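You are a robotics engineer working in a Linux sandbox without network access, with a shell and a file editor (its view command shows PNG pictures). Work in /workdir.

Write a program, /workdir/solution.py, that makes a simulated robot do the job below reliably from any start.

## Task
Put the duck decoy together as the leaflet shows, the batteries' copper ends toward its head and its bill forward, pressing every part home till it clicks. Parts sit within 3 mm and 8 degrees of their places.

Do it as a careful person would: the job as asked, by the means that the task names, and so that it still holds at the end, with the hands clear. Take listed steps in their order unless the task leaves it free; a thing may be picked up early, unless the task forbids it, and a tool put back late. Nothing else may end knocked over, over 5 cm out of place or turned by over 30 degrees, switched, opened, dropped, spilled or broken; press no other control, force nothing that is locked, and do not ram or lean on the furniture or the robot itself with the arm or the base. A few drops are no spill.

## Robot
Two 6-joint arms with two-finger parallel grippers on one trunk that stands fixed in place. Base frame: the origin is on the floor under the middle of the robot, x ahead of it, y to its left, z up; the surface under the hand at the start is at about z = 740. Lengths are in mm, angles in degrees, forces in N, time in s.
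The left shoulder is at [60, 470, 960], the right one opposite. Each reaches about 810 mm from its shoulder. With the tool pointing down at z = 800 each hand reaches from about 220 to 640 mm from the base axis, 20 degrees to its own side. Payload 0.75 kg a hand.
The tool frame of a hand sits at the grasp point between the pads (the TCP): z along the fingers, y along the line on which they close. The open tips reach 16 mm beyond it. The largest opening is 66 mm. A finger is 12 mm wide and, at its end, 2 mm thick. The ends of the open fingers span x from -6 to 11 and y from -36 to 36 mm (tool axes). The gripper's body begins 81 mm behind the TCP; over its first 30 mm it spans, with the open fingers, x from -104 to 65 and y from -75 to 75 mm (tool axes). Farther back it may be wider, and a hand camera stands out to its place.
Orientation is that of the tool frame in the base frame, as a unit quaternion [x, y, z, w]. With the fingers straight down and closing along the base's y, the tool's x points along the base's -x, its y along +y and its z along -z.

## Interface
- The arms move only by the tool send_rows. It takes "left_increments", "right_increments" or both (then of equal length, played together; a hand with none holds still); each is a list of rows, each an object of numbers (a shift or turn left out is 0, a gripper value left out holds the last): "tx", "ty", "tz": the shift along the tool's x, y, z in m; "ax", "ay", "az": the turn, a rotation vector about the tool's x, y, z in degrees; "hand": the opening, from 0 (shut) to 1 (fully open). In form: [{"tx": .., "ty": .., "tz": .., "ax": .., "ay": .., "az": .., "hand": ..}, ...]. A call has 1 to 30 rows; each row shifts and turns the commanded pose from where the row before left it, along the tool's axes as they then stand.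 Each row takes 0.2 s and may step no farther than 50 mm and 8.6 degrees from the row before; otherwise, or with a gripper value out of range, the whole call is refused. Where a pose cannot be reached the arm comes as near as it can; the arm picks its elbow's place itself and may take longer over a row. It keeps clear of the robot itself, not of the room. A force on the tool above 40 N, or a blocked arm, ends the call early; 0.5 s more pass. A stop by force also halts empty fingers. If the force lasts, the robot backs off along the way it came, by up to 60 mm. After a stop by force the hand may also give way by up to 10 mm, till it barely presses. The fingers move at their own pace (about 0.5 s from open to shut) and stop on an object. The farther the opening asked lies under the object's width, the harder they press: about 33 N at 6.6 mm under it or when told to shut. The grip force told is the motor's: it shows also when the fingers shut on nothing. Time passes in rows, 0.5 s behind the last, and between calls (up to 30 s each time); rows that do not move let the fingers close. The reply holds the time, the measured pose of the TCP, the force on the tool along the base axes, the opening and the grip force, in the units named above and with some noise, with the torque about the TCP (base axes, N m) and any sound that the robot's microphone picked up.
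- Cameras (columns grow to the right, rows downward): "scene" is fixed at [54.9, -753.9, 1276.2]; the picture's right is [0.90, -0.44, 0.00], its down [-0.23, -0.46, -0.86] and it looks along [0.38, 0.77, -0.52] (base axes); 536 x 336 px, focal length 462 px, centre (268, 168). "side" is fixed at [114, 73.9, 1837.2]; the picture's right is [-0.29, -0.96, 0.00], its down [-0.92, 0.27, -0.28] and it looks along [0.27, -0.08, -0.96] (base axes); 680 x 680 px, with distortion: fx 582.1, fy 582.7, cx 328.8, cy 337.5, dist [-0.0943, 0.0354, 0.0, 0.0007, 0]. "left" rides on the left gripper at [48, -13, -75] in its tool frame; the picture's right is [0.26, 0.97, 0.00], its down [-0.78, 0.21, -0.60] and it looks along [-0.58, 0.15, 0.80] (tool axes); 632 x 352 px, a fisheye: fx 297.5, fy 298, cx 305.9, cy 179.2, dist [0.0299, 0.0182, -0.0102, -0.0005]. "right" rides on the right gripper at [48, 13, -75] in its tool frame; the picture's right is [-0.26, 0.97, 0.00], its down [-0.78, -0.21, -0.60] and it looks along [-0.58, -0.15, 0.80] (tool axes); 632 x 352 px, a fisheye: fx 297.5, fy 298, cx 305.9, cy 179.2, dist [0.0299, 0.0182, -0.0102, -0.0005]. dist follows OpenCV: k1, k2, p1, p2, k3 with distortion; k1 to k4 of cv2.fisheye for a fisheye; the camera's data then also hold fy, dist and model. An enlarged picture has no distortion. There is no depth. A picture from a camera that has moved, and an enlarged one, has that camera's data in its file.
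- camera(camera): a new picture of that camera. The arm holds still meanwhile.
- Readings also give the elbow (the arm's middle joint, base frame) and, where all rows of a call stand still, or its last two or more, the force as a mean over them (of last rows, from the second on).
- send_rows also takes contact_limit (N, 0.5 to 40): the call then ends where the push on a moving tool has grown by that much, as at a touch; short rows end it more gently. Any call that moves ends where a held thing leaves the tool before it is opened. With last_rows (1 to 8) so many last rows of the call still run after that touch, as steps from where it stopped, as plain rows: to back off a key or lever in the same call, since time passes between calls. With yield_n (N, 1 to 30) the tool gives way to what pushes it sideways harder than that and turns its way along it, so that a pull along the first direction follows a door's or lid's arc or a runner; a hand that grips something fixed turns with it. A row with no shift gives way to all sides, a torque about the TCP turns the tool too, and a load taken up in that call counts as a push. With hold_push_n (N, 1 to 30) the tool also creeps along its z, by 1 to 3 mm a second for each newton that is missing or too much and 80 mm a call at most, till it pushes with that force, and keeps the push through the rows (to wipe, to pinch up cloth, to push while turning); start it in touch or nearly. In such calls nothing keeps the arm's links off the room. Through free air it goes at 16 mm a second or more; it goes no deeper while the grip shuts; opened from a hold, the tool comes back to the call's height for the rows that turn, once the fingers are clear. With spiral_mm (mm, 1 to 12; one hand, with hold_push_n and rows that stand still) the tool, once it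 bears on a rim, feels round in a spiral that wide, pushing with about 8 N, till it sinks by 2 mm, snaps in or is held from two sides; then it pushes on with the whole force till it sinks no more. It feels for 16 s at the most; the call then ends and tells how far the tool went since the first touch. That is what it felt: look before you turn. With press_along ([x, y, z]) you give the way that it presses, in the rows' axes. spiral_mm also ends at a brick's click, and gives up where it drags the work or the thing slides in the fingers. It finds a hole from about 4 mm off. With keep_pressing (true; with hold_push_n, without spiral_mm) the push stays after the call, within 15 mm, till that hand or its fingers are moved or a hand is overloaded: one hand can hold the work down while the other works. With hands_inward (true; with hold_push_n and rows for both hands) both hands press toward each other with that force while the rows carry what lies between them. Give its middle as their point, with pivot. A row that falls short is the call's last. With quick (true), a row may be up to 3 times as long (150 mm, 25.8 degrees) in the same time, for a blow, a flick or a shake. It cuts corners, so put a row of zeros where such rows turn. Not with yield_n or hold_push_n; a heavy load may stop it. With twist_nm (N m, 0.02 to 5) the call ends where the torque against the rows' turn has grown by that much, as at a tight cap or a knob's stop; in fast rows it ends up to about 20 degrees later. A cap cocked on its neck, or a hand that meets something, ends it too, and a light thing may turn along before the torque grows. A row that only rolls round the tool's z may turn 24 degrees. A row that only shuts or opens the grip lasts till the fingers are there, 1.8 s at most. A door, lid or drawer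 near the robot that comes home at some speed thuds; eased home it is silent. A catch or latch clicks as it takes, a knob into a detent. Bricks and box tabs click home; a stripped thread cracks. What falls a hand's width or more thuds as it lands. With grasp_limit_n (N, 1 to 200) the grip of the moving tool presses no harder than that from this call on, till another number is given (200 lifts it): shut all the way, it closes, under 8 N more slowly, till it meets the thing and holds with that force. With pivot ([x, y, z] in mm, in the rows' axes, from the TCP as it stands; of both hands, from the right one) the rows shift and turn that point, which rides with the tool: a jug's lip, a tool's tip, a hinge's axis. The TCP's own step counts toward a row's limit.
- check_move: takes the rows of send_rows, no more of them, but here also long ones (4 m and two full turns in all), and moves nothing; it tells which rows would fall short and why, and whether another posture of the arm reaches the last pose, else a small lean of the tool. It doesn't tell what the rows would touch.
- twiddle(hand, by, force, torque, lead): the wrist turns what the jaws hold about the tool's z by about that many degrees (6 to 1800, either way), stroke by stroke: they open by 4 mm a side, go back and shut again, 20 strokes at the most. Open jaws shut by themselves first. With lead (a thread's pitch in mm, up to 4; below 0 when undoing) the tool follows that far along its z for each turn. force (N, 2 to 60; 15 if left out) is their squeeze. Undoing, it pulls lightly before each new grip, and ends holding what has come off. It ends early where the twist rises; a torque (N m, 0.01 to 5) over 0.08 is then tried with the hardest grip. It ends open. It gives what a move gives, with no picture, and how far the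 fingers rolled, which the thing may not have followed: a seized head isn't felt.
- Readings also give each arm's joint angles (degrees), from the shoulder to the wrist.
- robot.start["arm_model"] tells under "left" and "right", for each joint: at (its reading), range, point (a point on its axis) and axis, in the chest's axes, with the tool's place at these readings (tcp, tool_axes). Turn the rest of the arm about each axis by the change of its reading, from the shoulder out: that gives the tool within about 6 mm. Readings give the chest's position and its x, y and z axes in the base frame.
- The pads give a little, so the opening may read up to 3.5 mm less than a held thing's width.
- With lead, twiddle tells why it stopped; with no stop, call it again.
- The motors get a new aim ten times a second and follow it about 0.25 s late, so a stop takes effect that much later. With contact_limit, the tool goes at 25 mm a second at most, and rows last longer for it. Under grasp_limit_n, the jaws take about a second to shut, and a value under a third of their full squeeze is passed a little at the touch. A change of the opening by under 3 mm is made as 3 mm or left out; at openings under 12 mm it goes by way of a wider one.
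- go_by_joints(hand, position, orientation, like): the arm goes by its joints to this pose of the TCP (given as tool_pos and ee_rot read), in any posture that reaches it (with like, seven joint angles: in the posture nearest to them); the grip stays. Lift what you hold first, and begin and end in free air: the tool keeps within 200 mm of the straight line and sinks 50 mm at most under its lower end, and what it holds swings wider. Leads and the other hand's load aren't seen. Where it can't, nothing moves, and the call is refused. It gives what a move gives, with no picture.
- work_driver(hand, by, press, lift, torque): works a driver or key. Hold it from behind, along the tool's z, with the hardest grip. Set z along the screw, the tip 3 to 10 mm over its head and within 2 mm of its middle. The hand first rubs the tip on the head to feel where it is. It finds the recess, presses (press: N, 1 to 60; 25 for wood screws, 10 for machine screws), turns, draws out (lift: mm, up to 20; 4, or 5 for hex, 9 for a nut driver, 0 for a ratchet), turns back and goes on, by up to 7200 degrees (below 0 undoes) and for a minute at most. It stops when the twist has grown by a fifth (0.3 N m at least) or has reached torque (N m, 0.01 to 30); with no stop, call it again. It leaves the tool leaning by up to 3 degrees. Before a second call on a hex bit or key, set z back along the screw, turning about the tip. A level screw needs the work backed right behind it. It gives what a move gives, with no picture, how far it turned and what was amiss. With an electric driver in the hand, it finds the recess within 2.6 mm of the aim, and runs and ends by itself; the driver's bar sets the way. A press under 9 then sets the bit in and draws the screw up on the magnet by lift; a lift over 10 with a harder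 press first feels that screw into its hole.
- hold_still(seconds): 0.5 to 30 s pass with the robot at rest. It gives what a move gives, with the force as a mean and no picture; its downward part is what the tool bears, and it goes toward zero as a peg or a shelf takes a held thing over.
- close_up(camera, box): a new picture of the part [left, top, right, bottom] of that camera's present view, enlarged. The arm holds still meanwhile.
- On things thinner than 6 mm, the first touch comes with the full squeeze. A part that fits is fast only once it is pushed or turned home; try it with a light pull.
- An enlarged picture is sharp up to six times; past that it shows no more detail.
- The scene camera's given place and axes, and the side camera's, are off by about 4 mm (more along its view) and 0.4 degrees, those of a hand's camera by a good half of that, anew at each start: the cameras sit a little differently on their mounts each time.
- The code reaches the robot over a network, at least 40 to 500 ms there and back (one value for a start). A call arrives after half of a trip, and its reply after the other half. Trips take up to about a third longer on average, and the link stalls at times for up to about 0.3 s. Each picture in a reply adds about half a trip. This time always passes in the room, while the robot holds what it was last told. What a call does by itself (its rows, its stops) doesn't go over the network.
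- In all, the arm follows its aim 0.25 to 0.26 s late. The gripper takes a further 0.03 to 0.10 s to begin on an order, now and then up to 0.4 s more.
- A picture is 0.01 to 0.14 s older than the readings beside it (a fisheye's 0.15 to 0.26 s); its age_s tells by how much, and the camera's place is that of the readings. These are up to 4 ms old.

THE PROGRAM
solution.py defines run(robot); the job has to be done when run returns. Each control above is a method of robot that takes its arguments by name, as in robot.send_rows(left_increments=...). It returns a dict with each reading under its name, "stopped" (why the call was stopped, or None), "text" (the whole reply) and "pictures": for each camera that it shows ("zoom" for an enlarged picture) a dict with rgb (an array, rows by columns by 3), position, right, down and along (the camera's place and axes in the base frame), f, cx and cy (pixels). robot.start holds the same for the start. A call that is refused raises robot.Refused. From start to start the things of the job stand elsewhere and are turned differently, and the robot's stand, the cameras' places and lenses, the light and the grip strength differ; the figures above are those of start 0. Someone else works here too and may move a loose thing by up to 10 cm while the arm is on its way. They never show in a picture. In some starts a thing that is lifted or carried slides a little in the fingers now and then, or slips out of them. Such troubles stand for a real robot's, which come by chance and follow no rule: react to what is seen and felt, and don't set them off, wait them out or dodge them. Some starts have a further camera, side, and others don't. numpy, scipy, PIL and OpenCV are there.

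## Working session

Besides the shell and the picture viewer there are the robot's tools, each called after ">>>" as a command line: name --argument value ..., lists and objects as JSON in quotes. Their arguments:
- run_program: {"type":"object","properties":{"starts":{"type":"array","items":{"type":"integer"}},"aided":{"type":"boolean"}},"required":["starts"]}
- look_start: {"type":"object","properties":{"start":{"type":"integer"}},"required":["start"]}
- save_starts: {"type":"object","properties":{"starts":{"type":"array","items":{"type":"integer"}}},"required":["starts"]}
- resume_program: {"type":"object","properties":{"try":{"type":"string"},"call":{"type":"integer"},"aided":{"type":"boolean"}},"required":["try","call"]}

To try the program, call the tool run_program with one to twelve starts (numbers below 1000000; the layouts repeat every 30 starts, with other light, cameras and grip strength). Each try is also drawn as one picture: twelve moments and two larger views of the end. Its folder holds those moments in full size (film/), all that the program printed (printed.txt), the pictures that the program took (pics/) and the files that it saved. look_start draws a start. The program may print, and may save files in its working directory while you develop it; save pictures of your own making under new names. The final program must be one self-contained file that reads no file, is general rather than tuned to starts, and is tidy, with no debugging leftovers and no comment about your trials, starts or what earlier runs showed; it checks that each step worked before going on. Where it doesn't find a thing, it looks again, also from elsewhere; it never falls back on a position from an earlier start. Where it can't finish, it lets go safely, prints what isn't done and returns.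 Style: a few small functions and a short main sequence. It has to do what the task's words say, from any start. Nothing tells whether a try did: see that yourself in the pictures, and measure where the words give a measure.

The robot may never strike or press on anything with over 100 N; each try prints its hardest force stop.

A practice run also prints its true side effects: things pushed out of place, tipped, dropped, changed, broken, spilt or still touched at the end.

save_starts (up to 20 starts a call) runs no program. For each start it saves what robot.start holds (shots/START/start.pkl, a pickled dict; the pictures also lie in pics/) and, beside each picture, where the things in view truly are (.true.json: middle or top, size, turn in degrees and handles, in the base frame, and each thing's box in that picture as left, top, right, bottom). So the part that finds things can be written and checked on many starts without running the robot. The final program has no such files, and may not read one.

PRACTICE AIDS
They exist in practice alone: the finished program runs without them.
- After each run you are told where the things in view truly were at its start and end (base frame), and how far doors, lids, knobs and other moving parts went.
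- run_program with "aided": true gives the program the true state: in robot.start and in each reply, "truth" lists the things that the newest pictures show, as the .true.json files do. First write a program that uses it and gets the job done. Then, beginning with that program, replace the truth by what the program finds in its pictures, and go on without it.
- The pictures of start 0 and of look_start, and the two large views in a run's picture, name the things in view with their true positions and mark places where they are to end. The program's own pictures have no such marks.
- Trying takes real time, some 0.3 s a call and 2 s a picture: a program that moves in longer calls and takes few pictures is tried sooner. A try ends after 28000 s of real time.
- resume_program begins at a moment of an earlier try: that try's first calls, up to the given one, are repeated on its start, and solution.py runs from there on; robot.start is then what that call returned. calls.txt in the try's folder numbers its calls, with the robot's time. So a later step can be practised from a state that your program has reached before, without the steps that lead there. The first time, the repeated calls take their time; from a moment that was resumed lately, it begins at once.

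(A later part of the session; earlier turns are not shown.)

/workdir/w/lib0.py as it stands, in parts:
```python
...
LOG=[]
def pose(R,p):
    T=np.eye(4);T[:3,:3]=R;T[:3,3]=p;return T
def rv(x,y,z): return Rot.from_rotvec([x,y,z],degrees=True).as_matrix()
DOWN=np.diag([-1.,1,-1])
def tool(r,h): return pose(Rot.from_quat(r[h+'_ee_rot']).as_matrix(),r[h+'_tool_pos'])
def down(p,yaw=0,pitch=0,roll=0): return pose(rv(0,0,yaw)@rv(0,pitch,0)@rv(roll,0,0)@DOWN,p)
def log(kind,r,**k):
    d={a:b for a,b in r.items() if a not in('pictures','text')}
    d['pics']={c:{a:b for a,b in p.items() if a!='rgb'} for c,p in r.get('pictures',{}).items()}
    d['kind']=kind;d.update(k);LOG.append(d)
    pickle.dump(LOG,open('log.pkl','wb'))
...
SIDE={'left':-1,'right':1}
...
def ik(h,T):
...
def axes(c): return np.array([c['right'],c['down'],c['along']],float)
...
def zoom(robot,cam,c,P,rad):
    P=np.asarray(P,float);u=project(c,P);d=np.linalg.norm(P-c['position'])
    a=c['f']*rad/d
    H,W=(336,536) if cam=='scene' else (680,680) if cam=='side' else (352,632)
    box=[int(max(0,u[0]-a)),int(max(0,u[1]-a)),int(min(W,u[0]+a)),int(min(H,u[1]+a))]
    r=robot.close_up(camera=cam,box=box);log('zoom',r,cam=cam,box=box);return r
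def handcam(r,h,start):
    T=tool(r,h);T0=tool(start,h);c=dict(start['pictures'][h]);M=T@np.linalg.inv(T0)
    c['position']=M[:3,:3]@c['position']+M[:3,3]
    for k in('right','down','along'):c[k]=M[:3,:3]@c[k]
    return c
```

View /workdir/w/a.png

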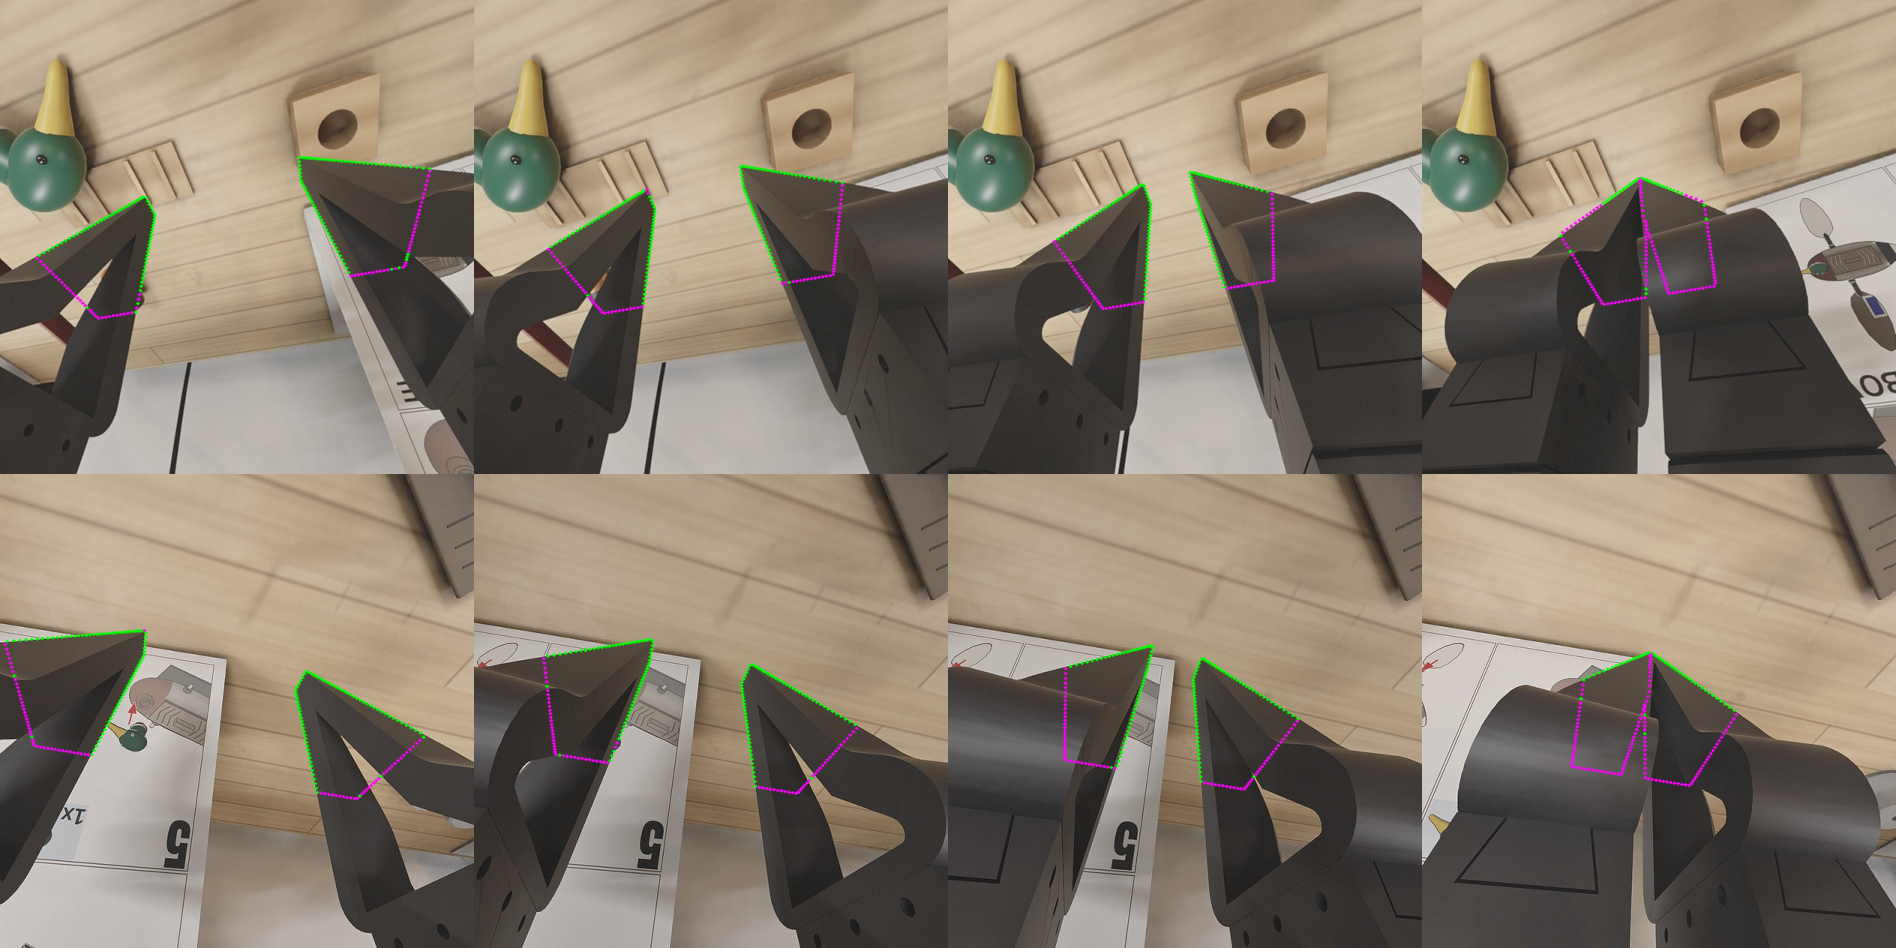

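```bash
cd /workdir; cp w/lib0.py solution.py; cat >> solution.py <<'EOF'
def run(robot):
    S=robot.start; log('start',S)
    rng=np.random.default_rng(int(abs(S['left_tool_pos'][0])*10))
    W=[t['centre'] for t in S['truth'] if t['name']=='decoy wing']
    w=W[0]; y0=w[1]+(245 if abs([t['yaw'] for t in S['truth'] if t['name']=='decoy wing'][0])>90 else -245)
    D=np.array([w[0]+110,y0,860.])
    def goj(h,T):
        q=ik(h,T)
        r=robot.go_by_joints(hand=h,position=T[:3,3].tolist(),orientation=Rot.from_matrix(T[:3,:3]).as_quat().tolist(),like=np.insert(q,2,0).tolist()); log('move',r,cmd=T); return r
    park={'right':down([200,-720,1050],yaw=-60),'left':down([200,720,1050],yaw=60)}
    for h in park: goj(h,park[h])
    for cam in('scene','side'):
        try: zoom(robot,cam,S['pictures'][cam],D+[20,0,-20],130); LOG[-1]['D']=D
        except Exception as e: print(e)
    for h in park:
        K=np.linalg.inv(tool(S,h))@pose(axes(S['pictures'][h]).T,S['pictures'][h]['position'])
        ray=K[:3,:3]@[0,-np.sin(.3),np.cos(.3)]
        n=0
        for trial in range(20000):
            R=rv(0,0,rng.uniform(-180,180))@rv(*rng.uniform(-50,50,2),0)@DOWN
            d=R@ray
            if d[2]>-0.55: continue
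            c=D+[15,0,0]-d*rng.uniform(190,330); T=pose(R,c-R@K[:3,3]); q=ik(h,T)
            if q is None or T[2,3]<950 or T[0,3]>D[0]+130 or T[0,3]<230: continue
            if not(-60<q[1]<62 and 28<q[2]<150 and abs(q[3])<100 and 25<q[4]<120 and abs(q[5])<165): continue
            try: r=goj(h,T)
            except robot.Refused as e: continue
            r=robot.hold_still(seconds=0.5); log('move',r)
            zoom(robot,h,handcam(r,h,S),D+[15,0,0],105); LOG[-1]['D']=D
            n+=1
            if n==16: break
        goj(h,down([330,-400*SIDE[h],1080])); goj(h,park[h])
    log('end',robot.hold_still(seconds=0.5))
EOF
```

```text
(no output)
```

>>> run_program --starts '[4,2,7,12]' --aided true

```text
start 4: the program ran to its end; ended at 132 s after 105 calls; force stops 0; side effects: none; picture: runs/010_start4/film.png
truly, at the start (base frame, mm): decoy battery middle [404.0, -386.0, 753.0], turned -72.0 degrees; decoy battery middle [658.0, -395.0, 753.0], turned 173.0 degrees; remote receiver middle [459.0, 99.0, 747.0], turned -11.0 degrees; battery hatch middle [442.0, 298.0, 752.0], turned 59.0 degrees; duck head middle [506.0, -373.0, 756.0], turned 133.0 degrees; decoy wing middle [316.0, 190.0, 759.0], turned 0.0 degrees; decoy wing middle [316.0, -300.0, 759.0], turned 180.0 degrees; scrap tray middle [423.0, 583.0, 755.0], turned -90.0 degrees; brown fuse middle [323.0, -665.0, 762.0], turned 0.0 degrees; yellow fuse middle [363.0, -665.0, 762.0], turned 0.0 degrees; green fuse middle [403.0, -665.0, 762.0], turned 0.0 degrees; orange fuse middle [443.0, -665.0, 762.0], turned 0.0 degrees; chipped propeller middle [688.0, 515.0, 757.0], turned -90.0 degrees; red fuse middle [483.0, -665.0, 762.0], turned 0.0 degrees; white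 fuse middle [523.0, -665.0, 762.0], turned 0.0 degrees; blue fuse middle [563.0, -665.0, 762.0], turned 0.0 degrees
truly, at the end (base frame, mm): decoy battery middle [404.0, -386.0, 753.0], turned -72.0 degrees; decoy battery middle [658.0, -395.0, 753.0], turned 173.0 degrees; remote receiver middle [459.0, 99.0, 747.0], turned -11.0 degrees; battery hatch middle [442.0, 298.0, 752.0], turned 59.0 degrees; duck head middle [506.0, -373.0, 756.0], turned 133.0 degrees; decoy wing middle [316.0, 190.0, 759.0], turned 0.0 degrees; decoy wing middle [316.0, -300.0, 759.0], turned 180.0 degrees; brown fuse middle [323.0, -665.0, 762.0], turned 0.0 degrees; yellow fuse middle [363.0, -665.0, 762.0], turned 0.0 degrees; green fuse middle [403.0, -665.0, 762.0], turned 0.0 degrees; orange fuse middle [443.0, -665.0, 762.0], turned 0.0 degrees; red fuse middle [483.0, -665.0, 762.0], turned 0.0 degrees; scrap tray middle [423.0, 583.0, 755.0], turned -90.0 degrees; white fuse middle [523.0, -665.0, 762.0], turned 0.0 degrees

start 2: the program ran to its end; ended at 142 s after 105 calls; force stops 0; side effects: none; picture: runs/010_start2/film.png
truly, at the start (base frame, mm): decoy battery middle [396.0, -138.0, 753.0], turned 115.0 degrees; decoy battery middle [279.0, 31.0, 753.0], turned -111.0 degrees; remote receiver middle [398.0, 250.0, 747.0], turned 11.0 degrees; battery hatch middle [643.0, 450.0, 752.0], turned 13.0 degrees; duck head middle [566.0, -150.0, 765.0], turned -95.0 degrees; decoy wing middle [316.0, 340.0, 759.0], turned 0.0 degrees; decoy wing middle [316.0, -150.0, 759.0], turned 180.0 degrees
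truly, at the end (base frame, mm): decoy battery middle [396.0, -138.0, 753.0], turned 115.0 degrees; decoy battery middle [279.0, 31.0, 753.0], turned -111.0 degrees; remote receiver middle [398.0, 250.0, 747.0], turned 11.0 degrees; battery hatch middle [643.0, 450.0, 752.0], turned 13.0 degrees; duck head middle [566.0, -150.0, 765.0], turned -95.0 degrees; decoy wing middle [316.0, 340.0, 759.0], turned 0.0 degrees; decoy wing middle [316.0, -150.0, 759.0], turned 180.0 degrees; brown fuse middle [323.0, -515.0, 762.0], turned 0.0 degrees; scrap tray middle [423.0, 733.0, 755.0], turned -90.0 degrees; yellow fuse middle [363.0, -515.0, 762.0], turned 0.0 degrees; green fuse middle [403.0, -515.0, 762.0], turned 0.0 degrees; orange fuse middle [443.0, -515.0, 762.0], turned 0.0 degrees; fuse block lid middle [550.0, -720.0, 767.0], turned -90.0 degrees; red fuse middle [483.0, -515.0, 762.0], turned 0.0 degrees

start 7: the program ran to its end; ended at 147 s after 105 calls; force stops 0; side effects: none; picture: runs/010_start7/film.png
truly, at the start (base frame, mm): decoy battery middle [352.0, -177.0, 753.0], turned 52.0 degrees; decoy battery middle [597.0, -403.0, 753.0], turned 68.0 degrees; remote receiver middle [397.0, 303.0, 747.0], turned -10.0 degrees; battery hatch middle [411.0, 168.0, 752.0], turned -33.0 degrees; duck head middle [377.0, -336.0, 759.0], turned 21.0 degrees; decoy wing middle [266.0, 240.0, 759.0], turned 0.0 degrees; decoy wing middle [266.0, -250.0, 759.0], turned -180.0 degrees; duck decoy leaflet middle [627.0, 78.0, 873.0], turned -84.0 degrees
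truly, at the end (base frame, mm): decoy battery middle [352.0, -177.0, 753.0], turned 52.0 degrees; decoy battery middle [597.0, -403.0, 753.0], turned 68.0 degrees; remote receiver middle [397.0, 303.0, 747.0], turned -10.0 degrees; battery hatch middle [411.0, 168.0, 752.0], turned -33.0 degrees; duck head middle [377.0, -336.0, 759.0], turned 21.0 degrees; decoy wing middle [266.0, 240.0, 759.0], turned 0.0 degrees; decoy wing middle [266.0, -250.0, 759.0], turned -180.0 degrees; brown fuse middle [273.0, -615.0, 762.0], turned 0.0 degrees; yellow fuse middle [313.0, -615.0, 762.0], turned 0.0 degrees; green fuse middle [353.0, -615.0, 762.0], turned 0.0 degrees; orange fuse middle [393.0, -615.0, 762.0], turned 0.0 degrees; scrap tray middle [373.0, 633.0, 755.0], turned -90.0 degrees; red fuse middle [433.0, -615.0, 762.0], turned 0.0 degrees; white fuse middle [473.0, -615.0, 762.0], turned 0.0 degrees; fuse block lid middle [500.0, -820.0, 767.0], turned -90.0 degrees; blue fuse middle [513.0, -615.0, 762.0], turned 0.0 degrees

start 12: the program ran to its end; ended at 137 s after 105 calls; force stops 0; side effects: none; picture: runs/010_start12/film.png
truly, at the start (base frame, mm): decoy battery middle [554.0, -208.0, 753.0], turned -10.0 degrees; decoy battery middle [381.0, 23.0, 753.0], turned 99.0 degrees; remote receiver middle [391.0, 135.0, 747.0], turned -61.0 degrees; battery hatch middle [604.0, 374.0, 752.0], turned 150.0 degrees; duck head middle [657.0, -252.0, 759.0], turned 25.0 degrees; decoy wing middle [416.0, 340.0, 759.0], turned 0.0 degrees; decoy wing middle [416.0, -150.0, 759.0], turned -180.0 degrees
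truly, at the end (base frame, mm): decoy battery middle [554.0, -208.0, 753.0], turned -10.0 degrees; decoy battery middle [381.0, 23.0, 753.0], turned 99.0 degrees; remote receiver middle [391.0, 135.0, 747.0], turned -61.0 degrees; battery hatch middle [604.0, 374.0, 752.0], turned 150.0 degrees; duck head middle [657.0, -252.0, 759.0], turned 25.0 degrees; decoy wing middle [416.0, 340.0, 759.0], turned 0.0 degrees; decoy wing middle [416.0, -150.0, 759.0], turned -180.0 degrees; brown fuse middle [423.0, -515.0, 762.0], turned 0.0 degrees; yellow fuse middle [463.0, -515.0, 762.0], turned 0.0 degrees; scrap tray middle [523.0, 733.0, 755.0], turned -90.0 degrees
```

```bash
cd /workdir; ls; ls w; ls runs; wc -l w/*.py solution.py
```

```text
pics
runs
shots
solution.py
start0
w
a.png
b.png
ba.py
ba1.pkl
base0.py
cam0.py
duckm.py
fing.py
grid.py
kin0.py
kin1.py
lib0.py
mont.py
plot.py
refine.py
scene0.png
scene12.png
scene24.png
side0.png
side12.png
side18.png
side24.png
side6.png
vis0.py
003_start4
004_start4
005_start4
006_start2
006_start4
006_start7
007_start7
008_start4
009_start4
010_start12
010_start2
010_start4
010_start7
   33 w/ba.py
   29 w/base0.py
   21 w/cam0.py
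   16 w/duckm.py
   12 w/fing.py
   16 w/grid.py
   23 w/kin0.py
   23 w/kin1.py
   73 w/lib0.py
   15 w/mont.py
   19 w/plot.py
   38 w/refine.py
  130 w/vis0.py
  106 solution.py
  554 total
```

```bash
cd /workdir; cat w/lib0.py; echo ------; cat w/vis0.py; echo ------; cat w/duckm.py
```

```text
import numpy as np, cv2, pickle, time
from scipy.spatial.transform import Rotation as Rot
LOG=[]
def pose(R,p):
    T=np.eye(4);T[:3,:3]=R;T[:3,3]=p;return T
def rv(x,y,z): return Rot.from_rotvec([x,y,z],degrees=True).as_matrix()
DOWN=np.diag([-1.,1,-1])
def tool(r,h): return pose(Rot.from_quat(r[h+'_ee_rot']).as_matrix(),r[h+'_tool_pos'])
def down(p,yaw=0,pitch=0,roll=0): return pose(rv(0,0,yaw)@rv(0,pitch,0)@rv(roll,0,0)@DOWN,p)
def log(kind,r,**k):
    d={a:b for a,b in r.items() if a not in('pictures','text')}
    d['pics']={c:{a:b for a,b in p.items() if a!='rgb'} for c,p in r.get('pictures',{}).items()}
    d['kind']=kind;d.update(k);LOG.append(d)
    pickle.dump(LOG,open('log.pkl','wb'))
def rows_to(A,B,step=25,turn=6,extra=0):
    w=Rot.from_matrix(A[:3,:3].T@B[:3,:3]).as_rotvec()
    n=int(max(1,np.ceil(np.linalg.norm(B[:3,3]-A[:3,3])/step),np.ceil(np.degrees(np.linalg.norm(w))/turn)))
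    out=[]
    for i in range(n):
        R=A[:3,:3]@Rot.from_rotvec(w*i/n).as_matrix()
        t=R.T@(B[:3,3]-A[:3,3])/n/1000; a=np.degrees(w)/n
        out.append(dict(tx=t[0],ty=t[1],tz=t[2],ax=a[0],ay=a[1],az=a[2]))
    return [{k:float(v) for k,v in r.items()} for r in out]+[{}]*extra
def show(tag,r,h,T=None):
    M=tool(r,h)
    s=''
    if T is not None:
        s=f"err {np.round(M[:3,3]-T[:3,3],1)} {np.round(Rot.from_matrix(M[:3,:3]@T[:3,:3].T).as_rotvec(degrees=True),2)}"
    print(tag,r['time_s'],r[h+'_tool_pos'],s,'F',r[h+'_force'],'q',r[h+'_joint angles'],'g',r[h+'_grip_width'],r.get('stopped'),list(r.get('pictures',{})))
SIDE={'left':-1,'right':1}
UP=np.hypot(59.55,300); BEND=np.degrees(np.arctan2(59.55,300)); FORE=300.; HAND=199.75
def Rz(a): a=np.radians(a);c,s=np.cos(a),np.sin(a);return np.array([[c,-s,0],[s,c,0],[0,0,1]])
def Ry(a): a=np.radians(a);c,s=np.cos(a),np.sin(a);return np.array([[c,0,s],[0,1,0],[-s,0,c]])
def fk(h,q):
    s=SIDE[h]
    R=Rz(s*q[0])@Ry(q[1]); p=np.array([60,-470*s,960.])+R@[59.55,0,300]
    R=R@Ry(q[2]); p=p+R@[0,0,FORE]
    R=R@Rz(s*q[3])@Ry(q[4])@Rz(s*q[5]); p=p+R@[0,0,HAND]
    return pose(R,p)
def ik(h,T):
    s=SIDE[h]
    w=T[:3,3]-HAND*T[:3,2]-[60,-470*s,960]
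    q0=s*np.degrees(np.arctan2(w[1],w[0])); r=np.hypot(w[0],w[1]); d=np.linalg.norm(w)
    c=(d*d-UP*UP-FORE*FORE)/(2*UP*FORE)
    if abs(c)>1: return None
    e=np.arccos(c)
    q1=np.degrees(np.arctan2(r,w[2])-np.arctan2(FORE*np.sin(e),UP+FORE*np.cos(e)))-BEND
    q2=np.degrees(e)+BEND
    M=(Rz(s*q0)@Ry(q1+q2)).T@T[:3,:3]
    q4=np.degrees(np.arccos(np.clip(M[2,2],-1,1)))
    return np.array([q0,q1,q2,s*np.degrees(np.arctan2(M[1,2],M[0,2])),q4,s*np.degrees(np.arctan2(M[2,1],-M[2,0]))])
def qof(r,h): return np.delete(r[h+'_joint angles'],2)
def axes(c): return np.array([c['right'],c['down'],c['along']],float)
def project(c,P):
    X=(np.asarray(P,float)-c['position'])@axes(c).T
    x=X[...,:2]/X[...,2:]
    if c.get('model')=='fisheye':
        r=np.linalg.norm(X[...,:2],axis=-1,keepdims=True);t=np.arctan2(r,X[...,2:]);k=c['dist']
        x=X[...,:2]/np.maximum(r,1e-9)*t*(1+k[0]*t**2+k[1]*t**4+k[2]*t**6+k[3]*t**8)
    elif c.get('model')=='radial':
        k=c['dist'];r2=(x**2).sum(-1,keepdims=True);x=x*(1+k[0]*r2+k[1]*r2**2)
    return x*[c['f'],c.get('fy',c['f'])]+[c['cx'],c['cy']]
def zoom(robot,cam,c,P,rad):
    P=np.asarray(P,float);u=project(c,P);d=np.linalg.norm(P-c['position'])
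    a=c['f']*rad/d
    H,W=(336,536) if cam=='scene' else (680,680) if cam=='side' else (352,632)
    box=[int(max(0,u[0]-a)),int(max(0,u[1]-a)),int(min(W,u[0]+a)),int(min(H,u[1]+a))]
    r=robot.close_up(camera=cam,box=box);log('zoom',r,cam=cam,box=box);return r
def handcam(r,h,start):
    T=tool(r,h);T0=tool(start,h);c=dict(start['pictures'][h]);M=T@np.linalg.inv(T0)
    c['position']=M[:3,:3]@c['position']+M[:3,3]
    for k in('right','down','along'):c[k]=M[:3,:3]@c[k]
    return c
------
import numpy as np, cv2, json, pickle
from scipy.spatial import ConvexHull
from scipy.spatial.transform import Rotation
from scipy.ndimage import gaussian_filter1d

def pose(R=np.eye(3), p=(0, 0, 0)):
    T = np.eye(4); T[:3, :3], T[:3, 3] = R, p
    return T
def shift(x=0., y=0., z=0.): return pose(p=(x, y, z))
def turn(x=0., y=0., z=0.): return pose(Rotation.from_rotvec([x, y, z], degrees=True).as_matrix())
def inv(T): return pose(T[:3, :3].T, -T[:3, :3].T @ T[:3, 3])
def carry(T, P): return np.asarray(P, float) @ T[:3, :3].T + T[:3, 3]
def unit(v): return v / np.maximum(np.linalg.norm(v, axis=-1, keepdims=True), 1e-9)
def nudge(T, d): return pose(turn(*d[3:])[:3, :3] @ T[:3, :3], T[:3, 3] + d[:3])
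def gap(A, B): return np.r_[A[:3, 3] - B[:3, 3], Rotation.from_matrix(A[:3, :3] @ B[:3, :3].T).as_rotvec(degrees=True)]

LIGHT, DARK, ANY = (.58, .58, .58), (-.58, -.58, -.58), (0, 0, 0)

def box(x, y, z): return np.array([(a, b, c) for a in x for b in y for c in z], float)
def ring(axis, at, r, n=32):
    t = np.linspace(0, 2 * np.pi, n, endpoint=False)
    return np.roll(np.c_[r * np.cos(t), r * np.sin(t), 0 * t], axis + 1, axis=1) + at
def rect(x, y, z): return box(x, y, [z])[[0, 2, 3, 1]]

class Solid:
    def __init__(self, points, tint=None):
        hull = ConvexHull(points)
        self.points, self.tint = np.asarray(points, float)[hull.vertices], tint
        self.planes = np.unique(hull.equations.round(5), axis=0)
    def hides(self, eye, P, slack=.3):
        a = self.planes[:, :3] @ eye + self.planes[:, 3] + slack
        b = (P - eye) @ self.planes[:, :3].T
        t = -a / np.where(np.abs(b) < 1e-9, 1e-9, b)
        return np.where(b < 0, t, 0).max(1) < np.minimum(np.where(b >= 0, t, 1).min(1), 1)

class Shape:
    def __init__(self, solids, loops=()):
        self.solids, self.loops = solids, loops
    def hides(self, eye, P, slack=.3):
        return np.any([s.hides(eye, P, slack) for s in self.solids], axis=0)
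    def edges(self, view, T, spacing=5.):
        eye = carry(inv(T), view.T[:3, 3])
        loops = list(self.loops)
        for s in self.solids:
            if s.tint is not None:
                u = view.pixels(carry(T, s.points)).astype(np.float32)
                loops.append((s.points[cv2.convexHull(u, returnPoints=False)[:, 0]], s.tint))
        out = []
        for P, tint, *keep in loops:
            P = np.vstack([P, P[:1]])
            u = view.pixels(carry(T, P))
            step = np.diff(u, axis=0)
            area = np.sum(u[:-1, 0] * step[:, 1] - u[:-1, 1] * step[:, 0])
            run = np.r_[0, np.cumsum(np.minimum(np.linalg.norm(step, axis=1), 900))]
            at = np.arange(spacing / 2, run[-1], spacing)
            k = np.searchsorted(run, at) - 1
            if keep: at, k = at[np.isin(k, keep[0])], k[np.isin(k, keep[0])]
            X = P[k] + (P[k + 1] - P[k]) * ((at - run[k]) / (run[k + 1] - run[k]))[:, None]
            out.append(np.c_[X, unit(step[k])[:, ::-1] * [1, -1] * np.sign(area), np.tile(tint, (len(k), 1))])
        out = np.vstack(out)
        out = out[view.shows(carry(T, out[:, :3]))]
        out = out[~self.hides(eye, out[:, :3])]
        return out[:, :3], out[:, 3:5], out[:, 5:]

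class View:
    def __init__(self, pic, T=None):
        u, _, v = np.linalg.svd(np.c_[pic["right"], pic["down"], pic["along"]])
        self.read = pose(u @ v, pic["position"])
        self.T = self.read if T is None else T
        self.rgb, self.f, self.c = pic["rgb"].astype(np.float32), pic["f"], np.array([pic["cx"], pic["cy"]]) - .5
        self.covers = []
    def pixels(self, P):
        X = carry(inv(self.T), P)
        return X[..., :2] / np.maximum(X[..., 2:], 5) * self.f + self.c
    def shows(self, P):
        u = self.pixels(P)
        ok = np.all((u > 3) & (u < np.array(self.rgb.shape[1::-1]) - 4), axis=1) & (carry(inv(self.T), P)[:, 2] > 15)
        for shape, T in self.covers:
            ok &= ~shape.hides(carry(inv(T), self.T[:3, 3]), carry(inv(T), P), -1.)
        return ok
    def contrast(self, u, normal, tint, reach):
        t = np.arange(-reach - 3, reach + 4, dtype=np.float32)
        side = normal[:, ::-1] * [1, -1]
        rgb = 0
        for s in (-1.5, 0, 1.5):
            m = (u[:, None] + s * side[:, None] + t[:, None] * normal[:, None]).astype(np.float32)
            rgb = rgb + cv2.remap(self.rgb, m[..., 0], m[..., 1], cv2.INTER_LINEAR, borderMode=cv2.BORDER_REPLICATE) / 3
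        g = -gaussian_filter1d(np.sqrt(rgb + 10), 1., axis=1, order=1)[:, 3:-3]
        return np.where(tint.any(1)[:, None], (g * tint[:, None]).sum(2), np.linalg.norm(g, axis=2))

def peaks(S, floor=.06):
    a, b, c = S[:, :-2], S[:, 1:-1], S[:, 2:]
    top = (b > a) & (b >= c) & (b > floor)
    at = np.arange(b.shape[1]) - b.shape[1] // 2 + np.where(top, .5 * (a - c) / np.minimum(a - 2 * b + c, -1e-6), 0)
    return at, np.where(top, b / (b + .25), 0)

def slope(view, T, X, normal):
    P = carry(T, X); u = view.pixels(P)
    return np.array([((view.pixels(carry(nudge(T, d), X)) - u) * normal).sum(1) / .01 for d in np.eye(6) * .01]).T

def fit(shape, views, T, spread, reaches=(16, 8, 4, 3)):
    T0, prior = T, np.diag(1 / np.array(spread, float) ** 2)
    for reach in reaches:
        rows = []
        for v in views:
            X, normal, tint = shape.edges(v, T)
            if len(X): rows.append((slope(v, T, X, normal), *peaks(v.contrast(v.pixels(carry(T, X)), normal, tint, reach + 3))))
        if not rows: return T0, 0, np.linalg.inv(prior)
        J, at, strength = (np.vstack(r) for r in zip(*rows))
        d, i = np.zeros(6), np.arange(len(J))
        for sigma in np.geomspace(reach * .7, max(.9, reach * .2), 6):
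            like = strength * np.exp(-.5 * ((at - (J @ d)[:, None]) / sigma) ** 2)
            k = like.argmax(1)
            w = like[i, k] / max(sigma, 1.5) ** 2
            H = J.T @ (J * w[:, None]) + prior
            d = np.linalg.solve(H, J.T @ (w * at[i, k]) - prior @ gap(T, T0))
        T = nudge(T, d)
    return T, np.mean(like[i, k] > .15), np.linalg.inv(H)

def load(f):
    c = json.load(open(f + '.json')); c['rgb'] = cv2.imread(f + '.png')[:, :, ::-1].copy(); return View(c)
def draw(v, items, scale=1.5, gamma=.7, crop=None):
    im = cv2.resize((255 * (v.rgb[:, :, ::-1] / 255) ** gamma).astype(np.uint8), None, fx=scale, fy=scale, interpolation=cv2.INTER_CUBIC)
    for shape, T in items:
        X, n, tint = shape.edges(v, T)
        if not len(X): continue
        u = v.pixels(carry(T, X)); at, s = peaks(v.contrast(u, n, tint, 4)); ok = (s * np.exp(-.5 * (at / .9) ** 2)).max(1) > .15
        for p, o in zip(u, ok): cv2.circle(im, tuple(((p + .5) * scale * 16 - 8).astype(int).tolist()), 16, (0, 255, 0) if o else (255, 0, 255), -1, cv2.LINE_AA, 4)
    if crop: x0, y0, x1, y1 = (np.array(crop) * scale).astype(int); im = im[y0:y1, x0:x1]
    return im
------
from vis0 import *
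RED=(.8,-.5,-.3)
P0=dict(ix=70,iy=30,nx=106,nz=1.5,nr=10.5,nR=18,cFx=67.5,cFz=-6,cBx=-41,cBz=-6,cw=9,ct=2,sx=-56.5,sz=-25.5,sa=9.5,sb=15.5,pz=-34.5,pa=1.2,pb=.8,pd=5,mx=-12.8,my=20.5,mz=-32,ma=6,mb=1.2,
  hx=36.5,hz=-41,hr=4,hy=88,by=70,br=10,b0=-12,b1=39,padz=-31,pada=15,padb=5.5,lx=51.6,ly=20.7)
def duck(p):
    globals().update(p)
    walls=[Solid(box(x,y,(-35,0))) for x,y in (((-73,73),(iy,33)),((-73,73),(-33,-iy)),((ix,73),(-33,33)),((-73,-ix),(-33,33)))]
    solids=walls+[Solid(np.r_[ring(2,(nx,0,nz-.3),nR),ring(2,(nx,0,-30),nR)])]
    for s in(1,-1):
        solids+=[Solid(np.r_[ring(1,(hx,s*by,hz),br),ring(1,(hx,s*45,hz),br)],DARK),Solid(np.r_[ring(1,(hx,s*by,hz),hr),ring(1,(hx,s*hy,hz),hr)],ANY)]
    loops=[(rect((-ix,ix),(-iy,iy),0),DARK),(ring(2,(nx,0,nz),nr),DARK),(ring(2,(nx,0,nz),nR),ANY),
      (rect((cFx-ct,cFx+ct),(-cw,cw),cFz),LIGHT),(rect((cBx-ct,cBx+ct),(-cw,cw),cBz),LIGHT),(rect((sx-sa,sx+sa),(-sb,sb),sz),LIGHT),(rect((mx-ma,mx+ma),(my-mb,my+mb),mz),LIGHT)]
    loops+=[(rect((sx-pa,sx+pa),(y*pd-pb,y*pd+pb),pz),LIGHT) for y in(-1.5,-.5,.5,1.5)]
    loops+=[(rect((b-pada,b+pada),(-padb,padb),padz),LIGHT) for b in(b0,b1)]
    loops+=[(rect((lx-ma,lx+ma),(ly-mb,ly+mb),mz),RED),(rect((lx-mb,lx+mb),(ly-ma,ly+ma),mz),RED)]
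    return Shape(solids,loops)
```

```bash
cd /workdir; tail -35 solution.py; cat w/fing.py; cat w/refine.py; cat w/mont.py; cat w/grid.py; ls runs/010_start4 runs/010_start4/pics | head -100; cat runs/010_start4/printed.txt | head -50
```

```text
    for k in('right','down','along'):c[k]=M[:3,:3]@c[k]
    return c
def run(robot):
    S=robot.start; log('start',S)
    rng=np.random.default_rng(int(abs(S['left_tool_pos'][0])*10))
    W=[t['centre'] for t in S['truth'] if t['name']=='decoy wing']
    w=W[0]; y0=w[1]+(245 if abs([t['yaw'] for t in S['truth'] if t['name']=='decoy wing'][0])>90 else -245)
    D=np.array([w[0]+110,y0,860.])
    def goj(h,T):
        q=ik(h,T)
        r=robot.go_by_joints(hand=h,position=T[:3,3].tolist(),orientation=Rot.from_matrix(T[:3,:3]).as_quat().tolist(),like=np.insert(q,2,0).tolist()); log('move',r,cmd=T); return r
    park={'right':down([200,-720,1050],yaw=-60),'left':down([200,720,1050],yaw=60)}
    for h in park: goj(h,park[h])
    for cam in('scene','side'):
        try: zoom(robot,cam,S['pictures'][cam],D+[20,0,-20],130); LOG[-1]['D']=D
        except Exception as e: print(e)
    for h in park:
        K=np.linalg.inv(tool(S,h))@pose(axes(S['pictures'][h]).T,S['pictures'][h]['position'])
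        ray=K[:3,:3]@[0,-np.sin(.3),np.cos(.3)]
        n=0
        for trial in range(20000):
            R=rv(0,0,rng.uniform(-180,180))@rv(*rng.uniform(-50,50,2),0)@DOWN
            d=R@ray
            if d[2]>-0.55: continue
            c=D+[15,0,0]-d*rng.uniform(190,330); T=pose(R,c-R@K[:3,3]); q=ik(h,T)
            if q is None or T[2,3]<950 or T[0,3]>D[0]+130 or T[0,3]<230: continue
            if not(-60<q[1]<62 and 28<q[2]<150 and abs(q[3])<100 and 25<q[4]<120 and abs(q[5])<165): continue
            try: r=goj(h,T)
            except robot.Refused as e: continue
            r=robot.hold_still(seconds=0.5); log('move',r)
            zoom(robot,h,handcam(r,h,S),D+[15,0,0],105); LOG[-1]['D']=D
            n+=1
            if n==16: break
        goj(h,down([330,-400*SIDE[h],1080])); goj(h,park[h])
    log('end',robot.hold_still(seconds=0.5))
from vis0 import *
import glob
def toolT(d,h): return pose(Rotation.from_quat(d[h+'_ee_rot']).as_matrix(),d[h+'_tool_pos'])
def zooms(run):
    L=pickle.load(open(run+'/log.pkl','rb'));F=sorted(glob.glob(run+'/pics/*zoom.png'));out=[];last=L[0]
    for d in L:
        if 'left_tool_pos' in d: last=d
        if d['kind']=='zoom': out.append((F[len(out)][:-4],d,last))
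    return out
def onplane(v,T,px,axis,val):
    A=inv(T)@v.T;d=np.r_[(np.array(px)-v.c)/v.f,1]@A[:3,:3].T;o=A[:3,3]
    return o+d*(val-o[axis])/d[axis]
from vis0 import *
from scipy.spatial import cKDTree
def refine(make,p,free,jobs,poses,spreads,reach=4,iters=3,psig=5.,verbose=True):
    """make(p,job)->Shape ; jobs: list of dict(view, key) ; poses[key]=T ; spreads[key]=6 sigmas"""
    p=dict(p);keys=list(poses);poses=dict(poses);T0=dict(poses);pin=dict(p)
    for it in range(iters):
        n=len(free)+6*len(keys);H=np.zeros((n,n));g=np.zeros(n);tot=0;cnt=0;good=0
        cache={}
        def shape(k,job):
            key=(k,job.get('arg'))
            if key not in cache:
                q=dict(p)
                if k: q[k]+=.1
                cache[key]=make(q,job.get('arg'))
            return cache[key]
        for job in jobs:
            v=job['view'];T=poses[job['key']];S=shape(None,job)
            X,nm,tint=S.edges(v,T)
            if not len(X): continue
            u=v.pixels(carry(T,X));at,st=peaks(v.contrast(u,nm,tint,reach+3))
            like=st*np.exp(-.5*(at/(reach*.5))**2);k=like.argmax(1);i=np.arange(len(k));w=like[i,k];r=at[i,k]
            J=np.zeros((len(X),n));o=len(free)+6*keys.index(job['key']);J[:,o:o+6]=slope(v,T,X,nm)
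            def offs(S2):
                X2,n2,t2=S2.edges(v,T,1.);u2=v.pixels(carry(T,X2))
                d,j=cKDTree(np.c_[u2,n2*6,t2*9]).query(np.c_[u,nm*6,tint*9]);return ((u2[j]-u)*n2[j]).sum(1),d<4
            b,ok=offs(S)
            for a,name in enumerate(free):
                o2,ok2=offs(shape(name,job));J[:,a]=np.where(ok2&ok,(o2-b)/.1,0)
            H+=J.T@(J*w[:,None]);g+=J.T@(w*r);tot+=(w*r*r).sum();cnt+=w.sum();good+=len(w)
        for a,name in enumerate(free): H[a,a]+=1/psig**2*10;g[a]-=(p[name]-pin[name])/psig**2*10
        for a,k in enumerate(keys):
            o=len(free)+6*a;P=np.diag(1/np.array(spreads[k],float)**2)*4;H[o:o+6,o:o+6]+=P;g[o:o+6]-=P@gap(poses[k],T0[k])
        d=np.linalg.solve(H,g);sd=np.sqrt(np.diag(np.linalg.inv(H)))
        for a,name in enumerate(free): p[name]+=d[a]
        for a,k in enumerate(keys): poses[k]=nudge(poses[k],d[len(free)+6*a:][:6])
        if verbose: print('it',it,'rms %.2f'%np.sqrt(tot/cnt),'w %.2f'%(cnt/good),'step %.2f'%np.abs(d[:len(free)]).max() if free else '')
    if verbose: print(', '.join('%s=%.2f'%(k,p[k])+('' if sd[a]<.15 else '(%.1f)'%sd[a]) for a,k in enumerate(free)))
    return p,poses
import sys,cv2,numpy as np
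def mont(files,out,cols=3,w=None,label=True):
    ims=[cv2.imread(f) if isinstance(f,str) else f for f in files]
    if w: ims=[cv2.resize(i,(w,int(i.shape[0]*w/i.shape[1])),interpolation=cv2.INTER_AREA if w<i.shape[1] else cv2.INTER_CUBIC) for i in ims]
    H=max(i.shape[0] for i in ims);W=max(i.shape[1] for i in ims)
    rows=(len(ims)+cols-1)//cols
    o=np.zeros((rows*H,cols*W,3),np.uint8)
    for k,i in enumerate(ims):
        y,x=k//cols*H,k%cols*W
        o[y:y+i.shape[0],x:x+i.shape[1]]=i
        if label and isinstance(files[k],str):
            cv2.putText(o,files[k].split('/')[-1][:-4],(x+4,y+14),0,0.5,(0,255,255),1)
    cv2.imwrite(out,o)
if __name__=='__main__':
    mont(sys.argv[4:],sys.argv[1],int(sys.argv[2]),int(sys.argv[3]) or None)
import sys,cv2,numpy as np
from mont import mont
def grid(f,box=None,size=900,step=None,gamma=0.7):
    im=cv2.imread(f) if isinstance(f,str) else f
    x0,y0,x1,y1=box or (0,0,im.shape[1],im.shape[0])
    s=size/max(x1-x0,y1-y0)
    M=np.array([[s,0,-x0*s],[0,s,-y0*s]])
    o=cv2.warpAffine(im,M,(int((x1-x0)*s),int((y1-y0)*s)),flags=cv2.INTER_CUBIC)
    o=(255*(o/255.)**gamma).astype(np.uint8)
    step=step or (50 if x1-x0>300 else 20)
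    for x in range(-(-x0//step)*step,x1,step):
        cv2.putText(o,str(x),(int((x-x0)*s)-10,12),0,.4,(0,255,255))
        for y in range(-(-y0//step)*step,y1,step):
            cv2.drawMarker(o,(int(round((x-x0)*s)),int(round((y-y0)*s))),(0,255,255),cv2.MARKER_CROSS,5,1)
    for y in range(-(-y0//step)*step,y1,step): cv2.putText(o,str(y),(0,int((y-y0)*s)+4),0,.4,(0,255,255))
    return o
runs/010_start4:
calls.txt
film
film.png
log.pkl
pics
printed.txt
solution.py

runs/010_start4/pics:
000_left.json
000_left.png
000_right.json
000_right.png
000_scene.json
000_scene.png
000_side.json
000_side.png
003_zoom.json
003_zoom.png
004_zoom.json
004_zoom.png
008_zoom.json
008_zoom.png
011_zoom.json
011_zoom.png
015_zoom.json
015_zoom.png
018_zoom.json
018_zoom.png
022_zoom.json
022_zoom.png
026_zoom.json
026_zoom.png
029_zoom.json
029_zoom.png
033_zoom.json
033_zoom.png
037_zoom.json
037_zoom.png
041_zoom.json
041_zoom.png
044_zoom.json
044_zoom.png
048_zoom.json
048_zoom.png
052_zoom.json
052_zoom.png
055_zoom.json
055_zoom.png
059_zoom.json
059_zoom.png
063_zoom.json
063_zoom.png
069_zoom.json
069_zoom.png
073_zoom.json
073_zoom.png
076_zoom.json
076_zoom.png
079_zoom.json
079_zoom.png
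083_zoom.json
083_zoom.png
087_zoom.json
087_zoom.png
090_zoom.json
090_zoom.png
094_zoom.json
094_zoom.png
097_zoom.json
097_zoom.png
101_zoom.json
101_zoom.png
104_zoom.json
104_zoom.png
108_zoom.json
108_zoom.png
111_zoom.json
111_zoom.png
115_zoom.json
115_zoom.png
118_zoom.json
118_zoom.png
122_zoom.json
122_zoom.png
```

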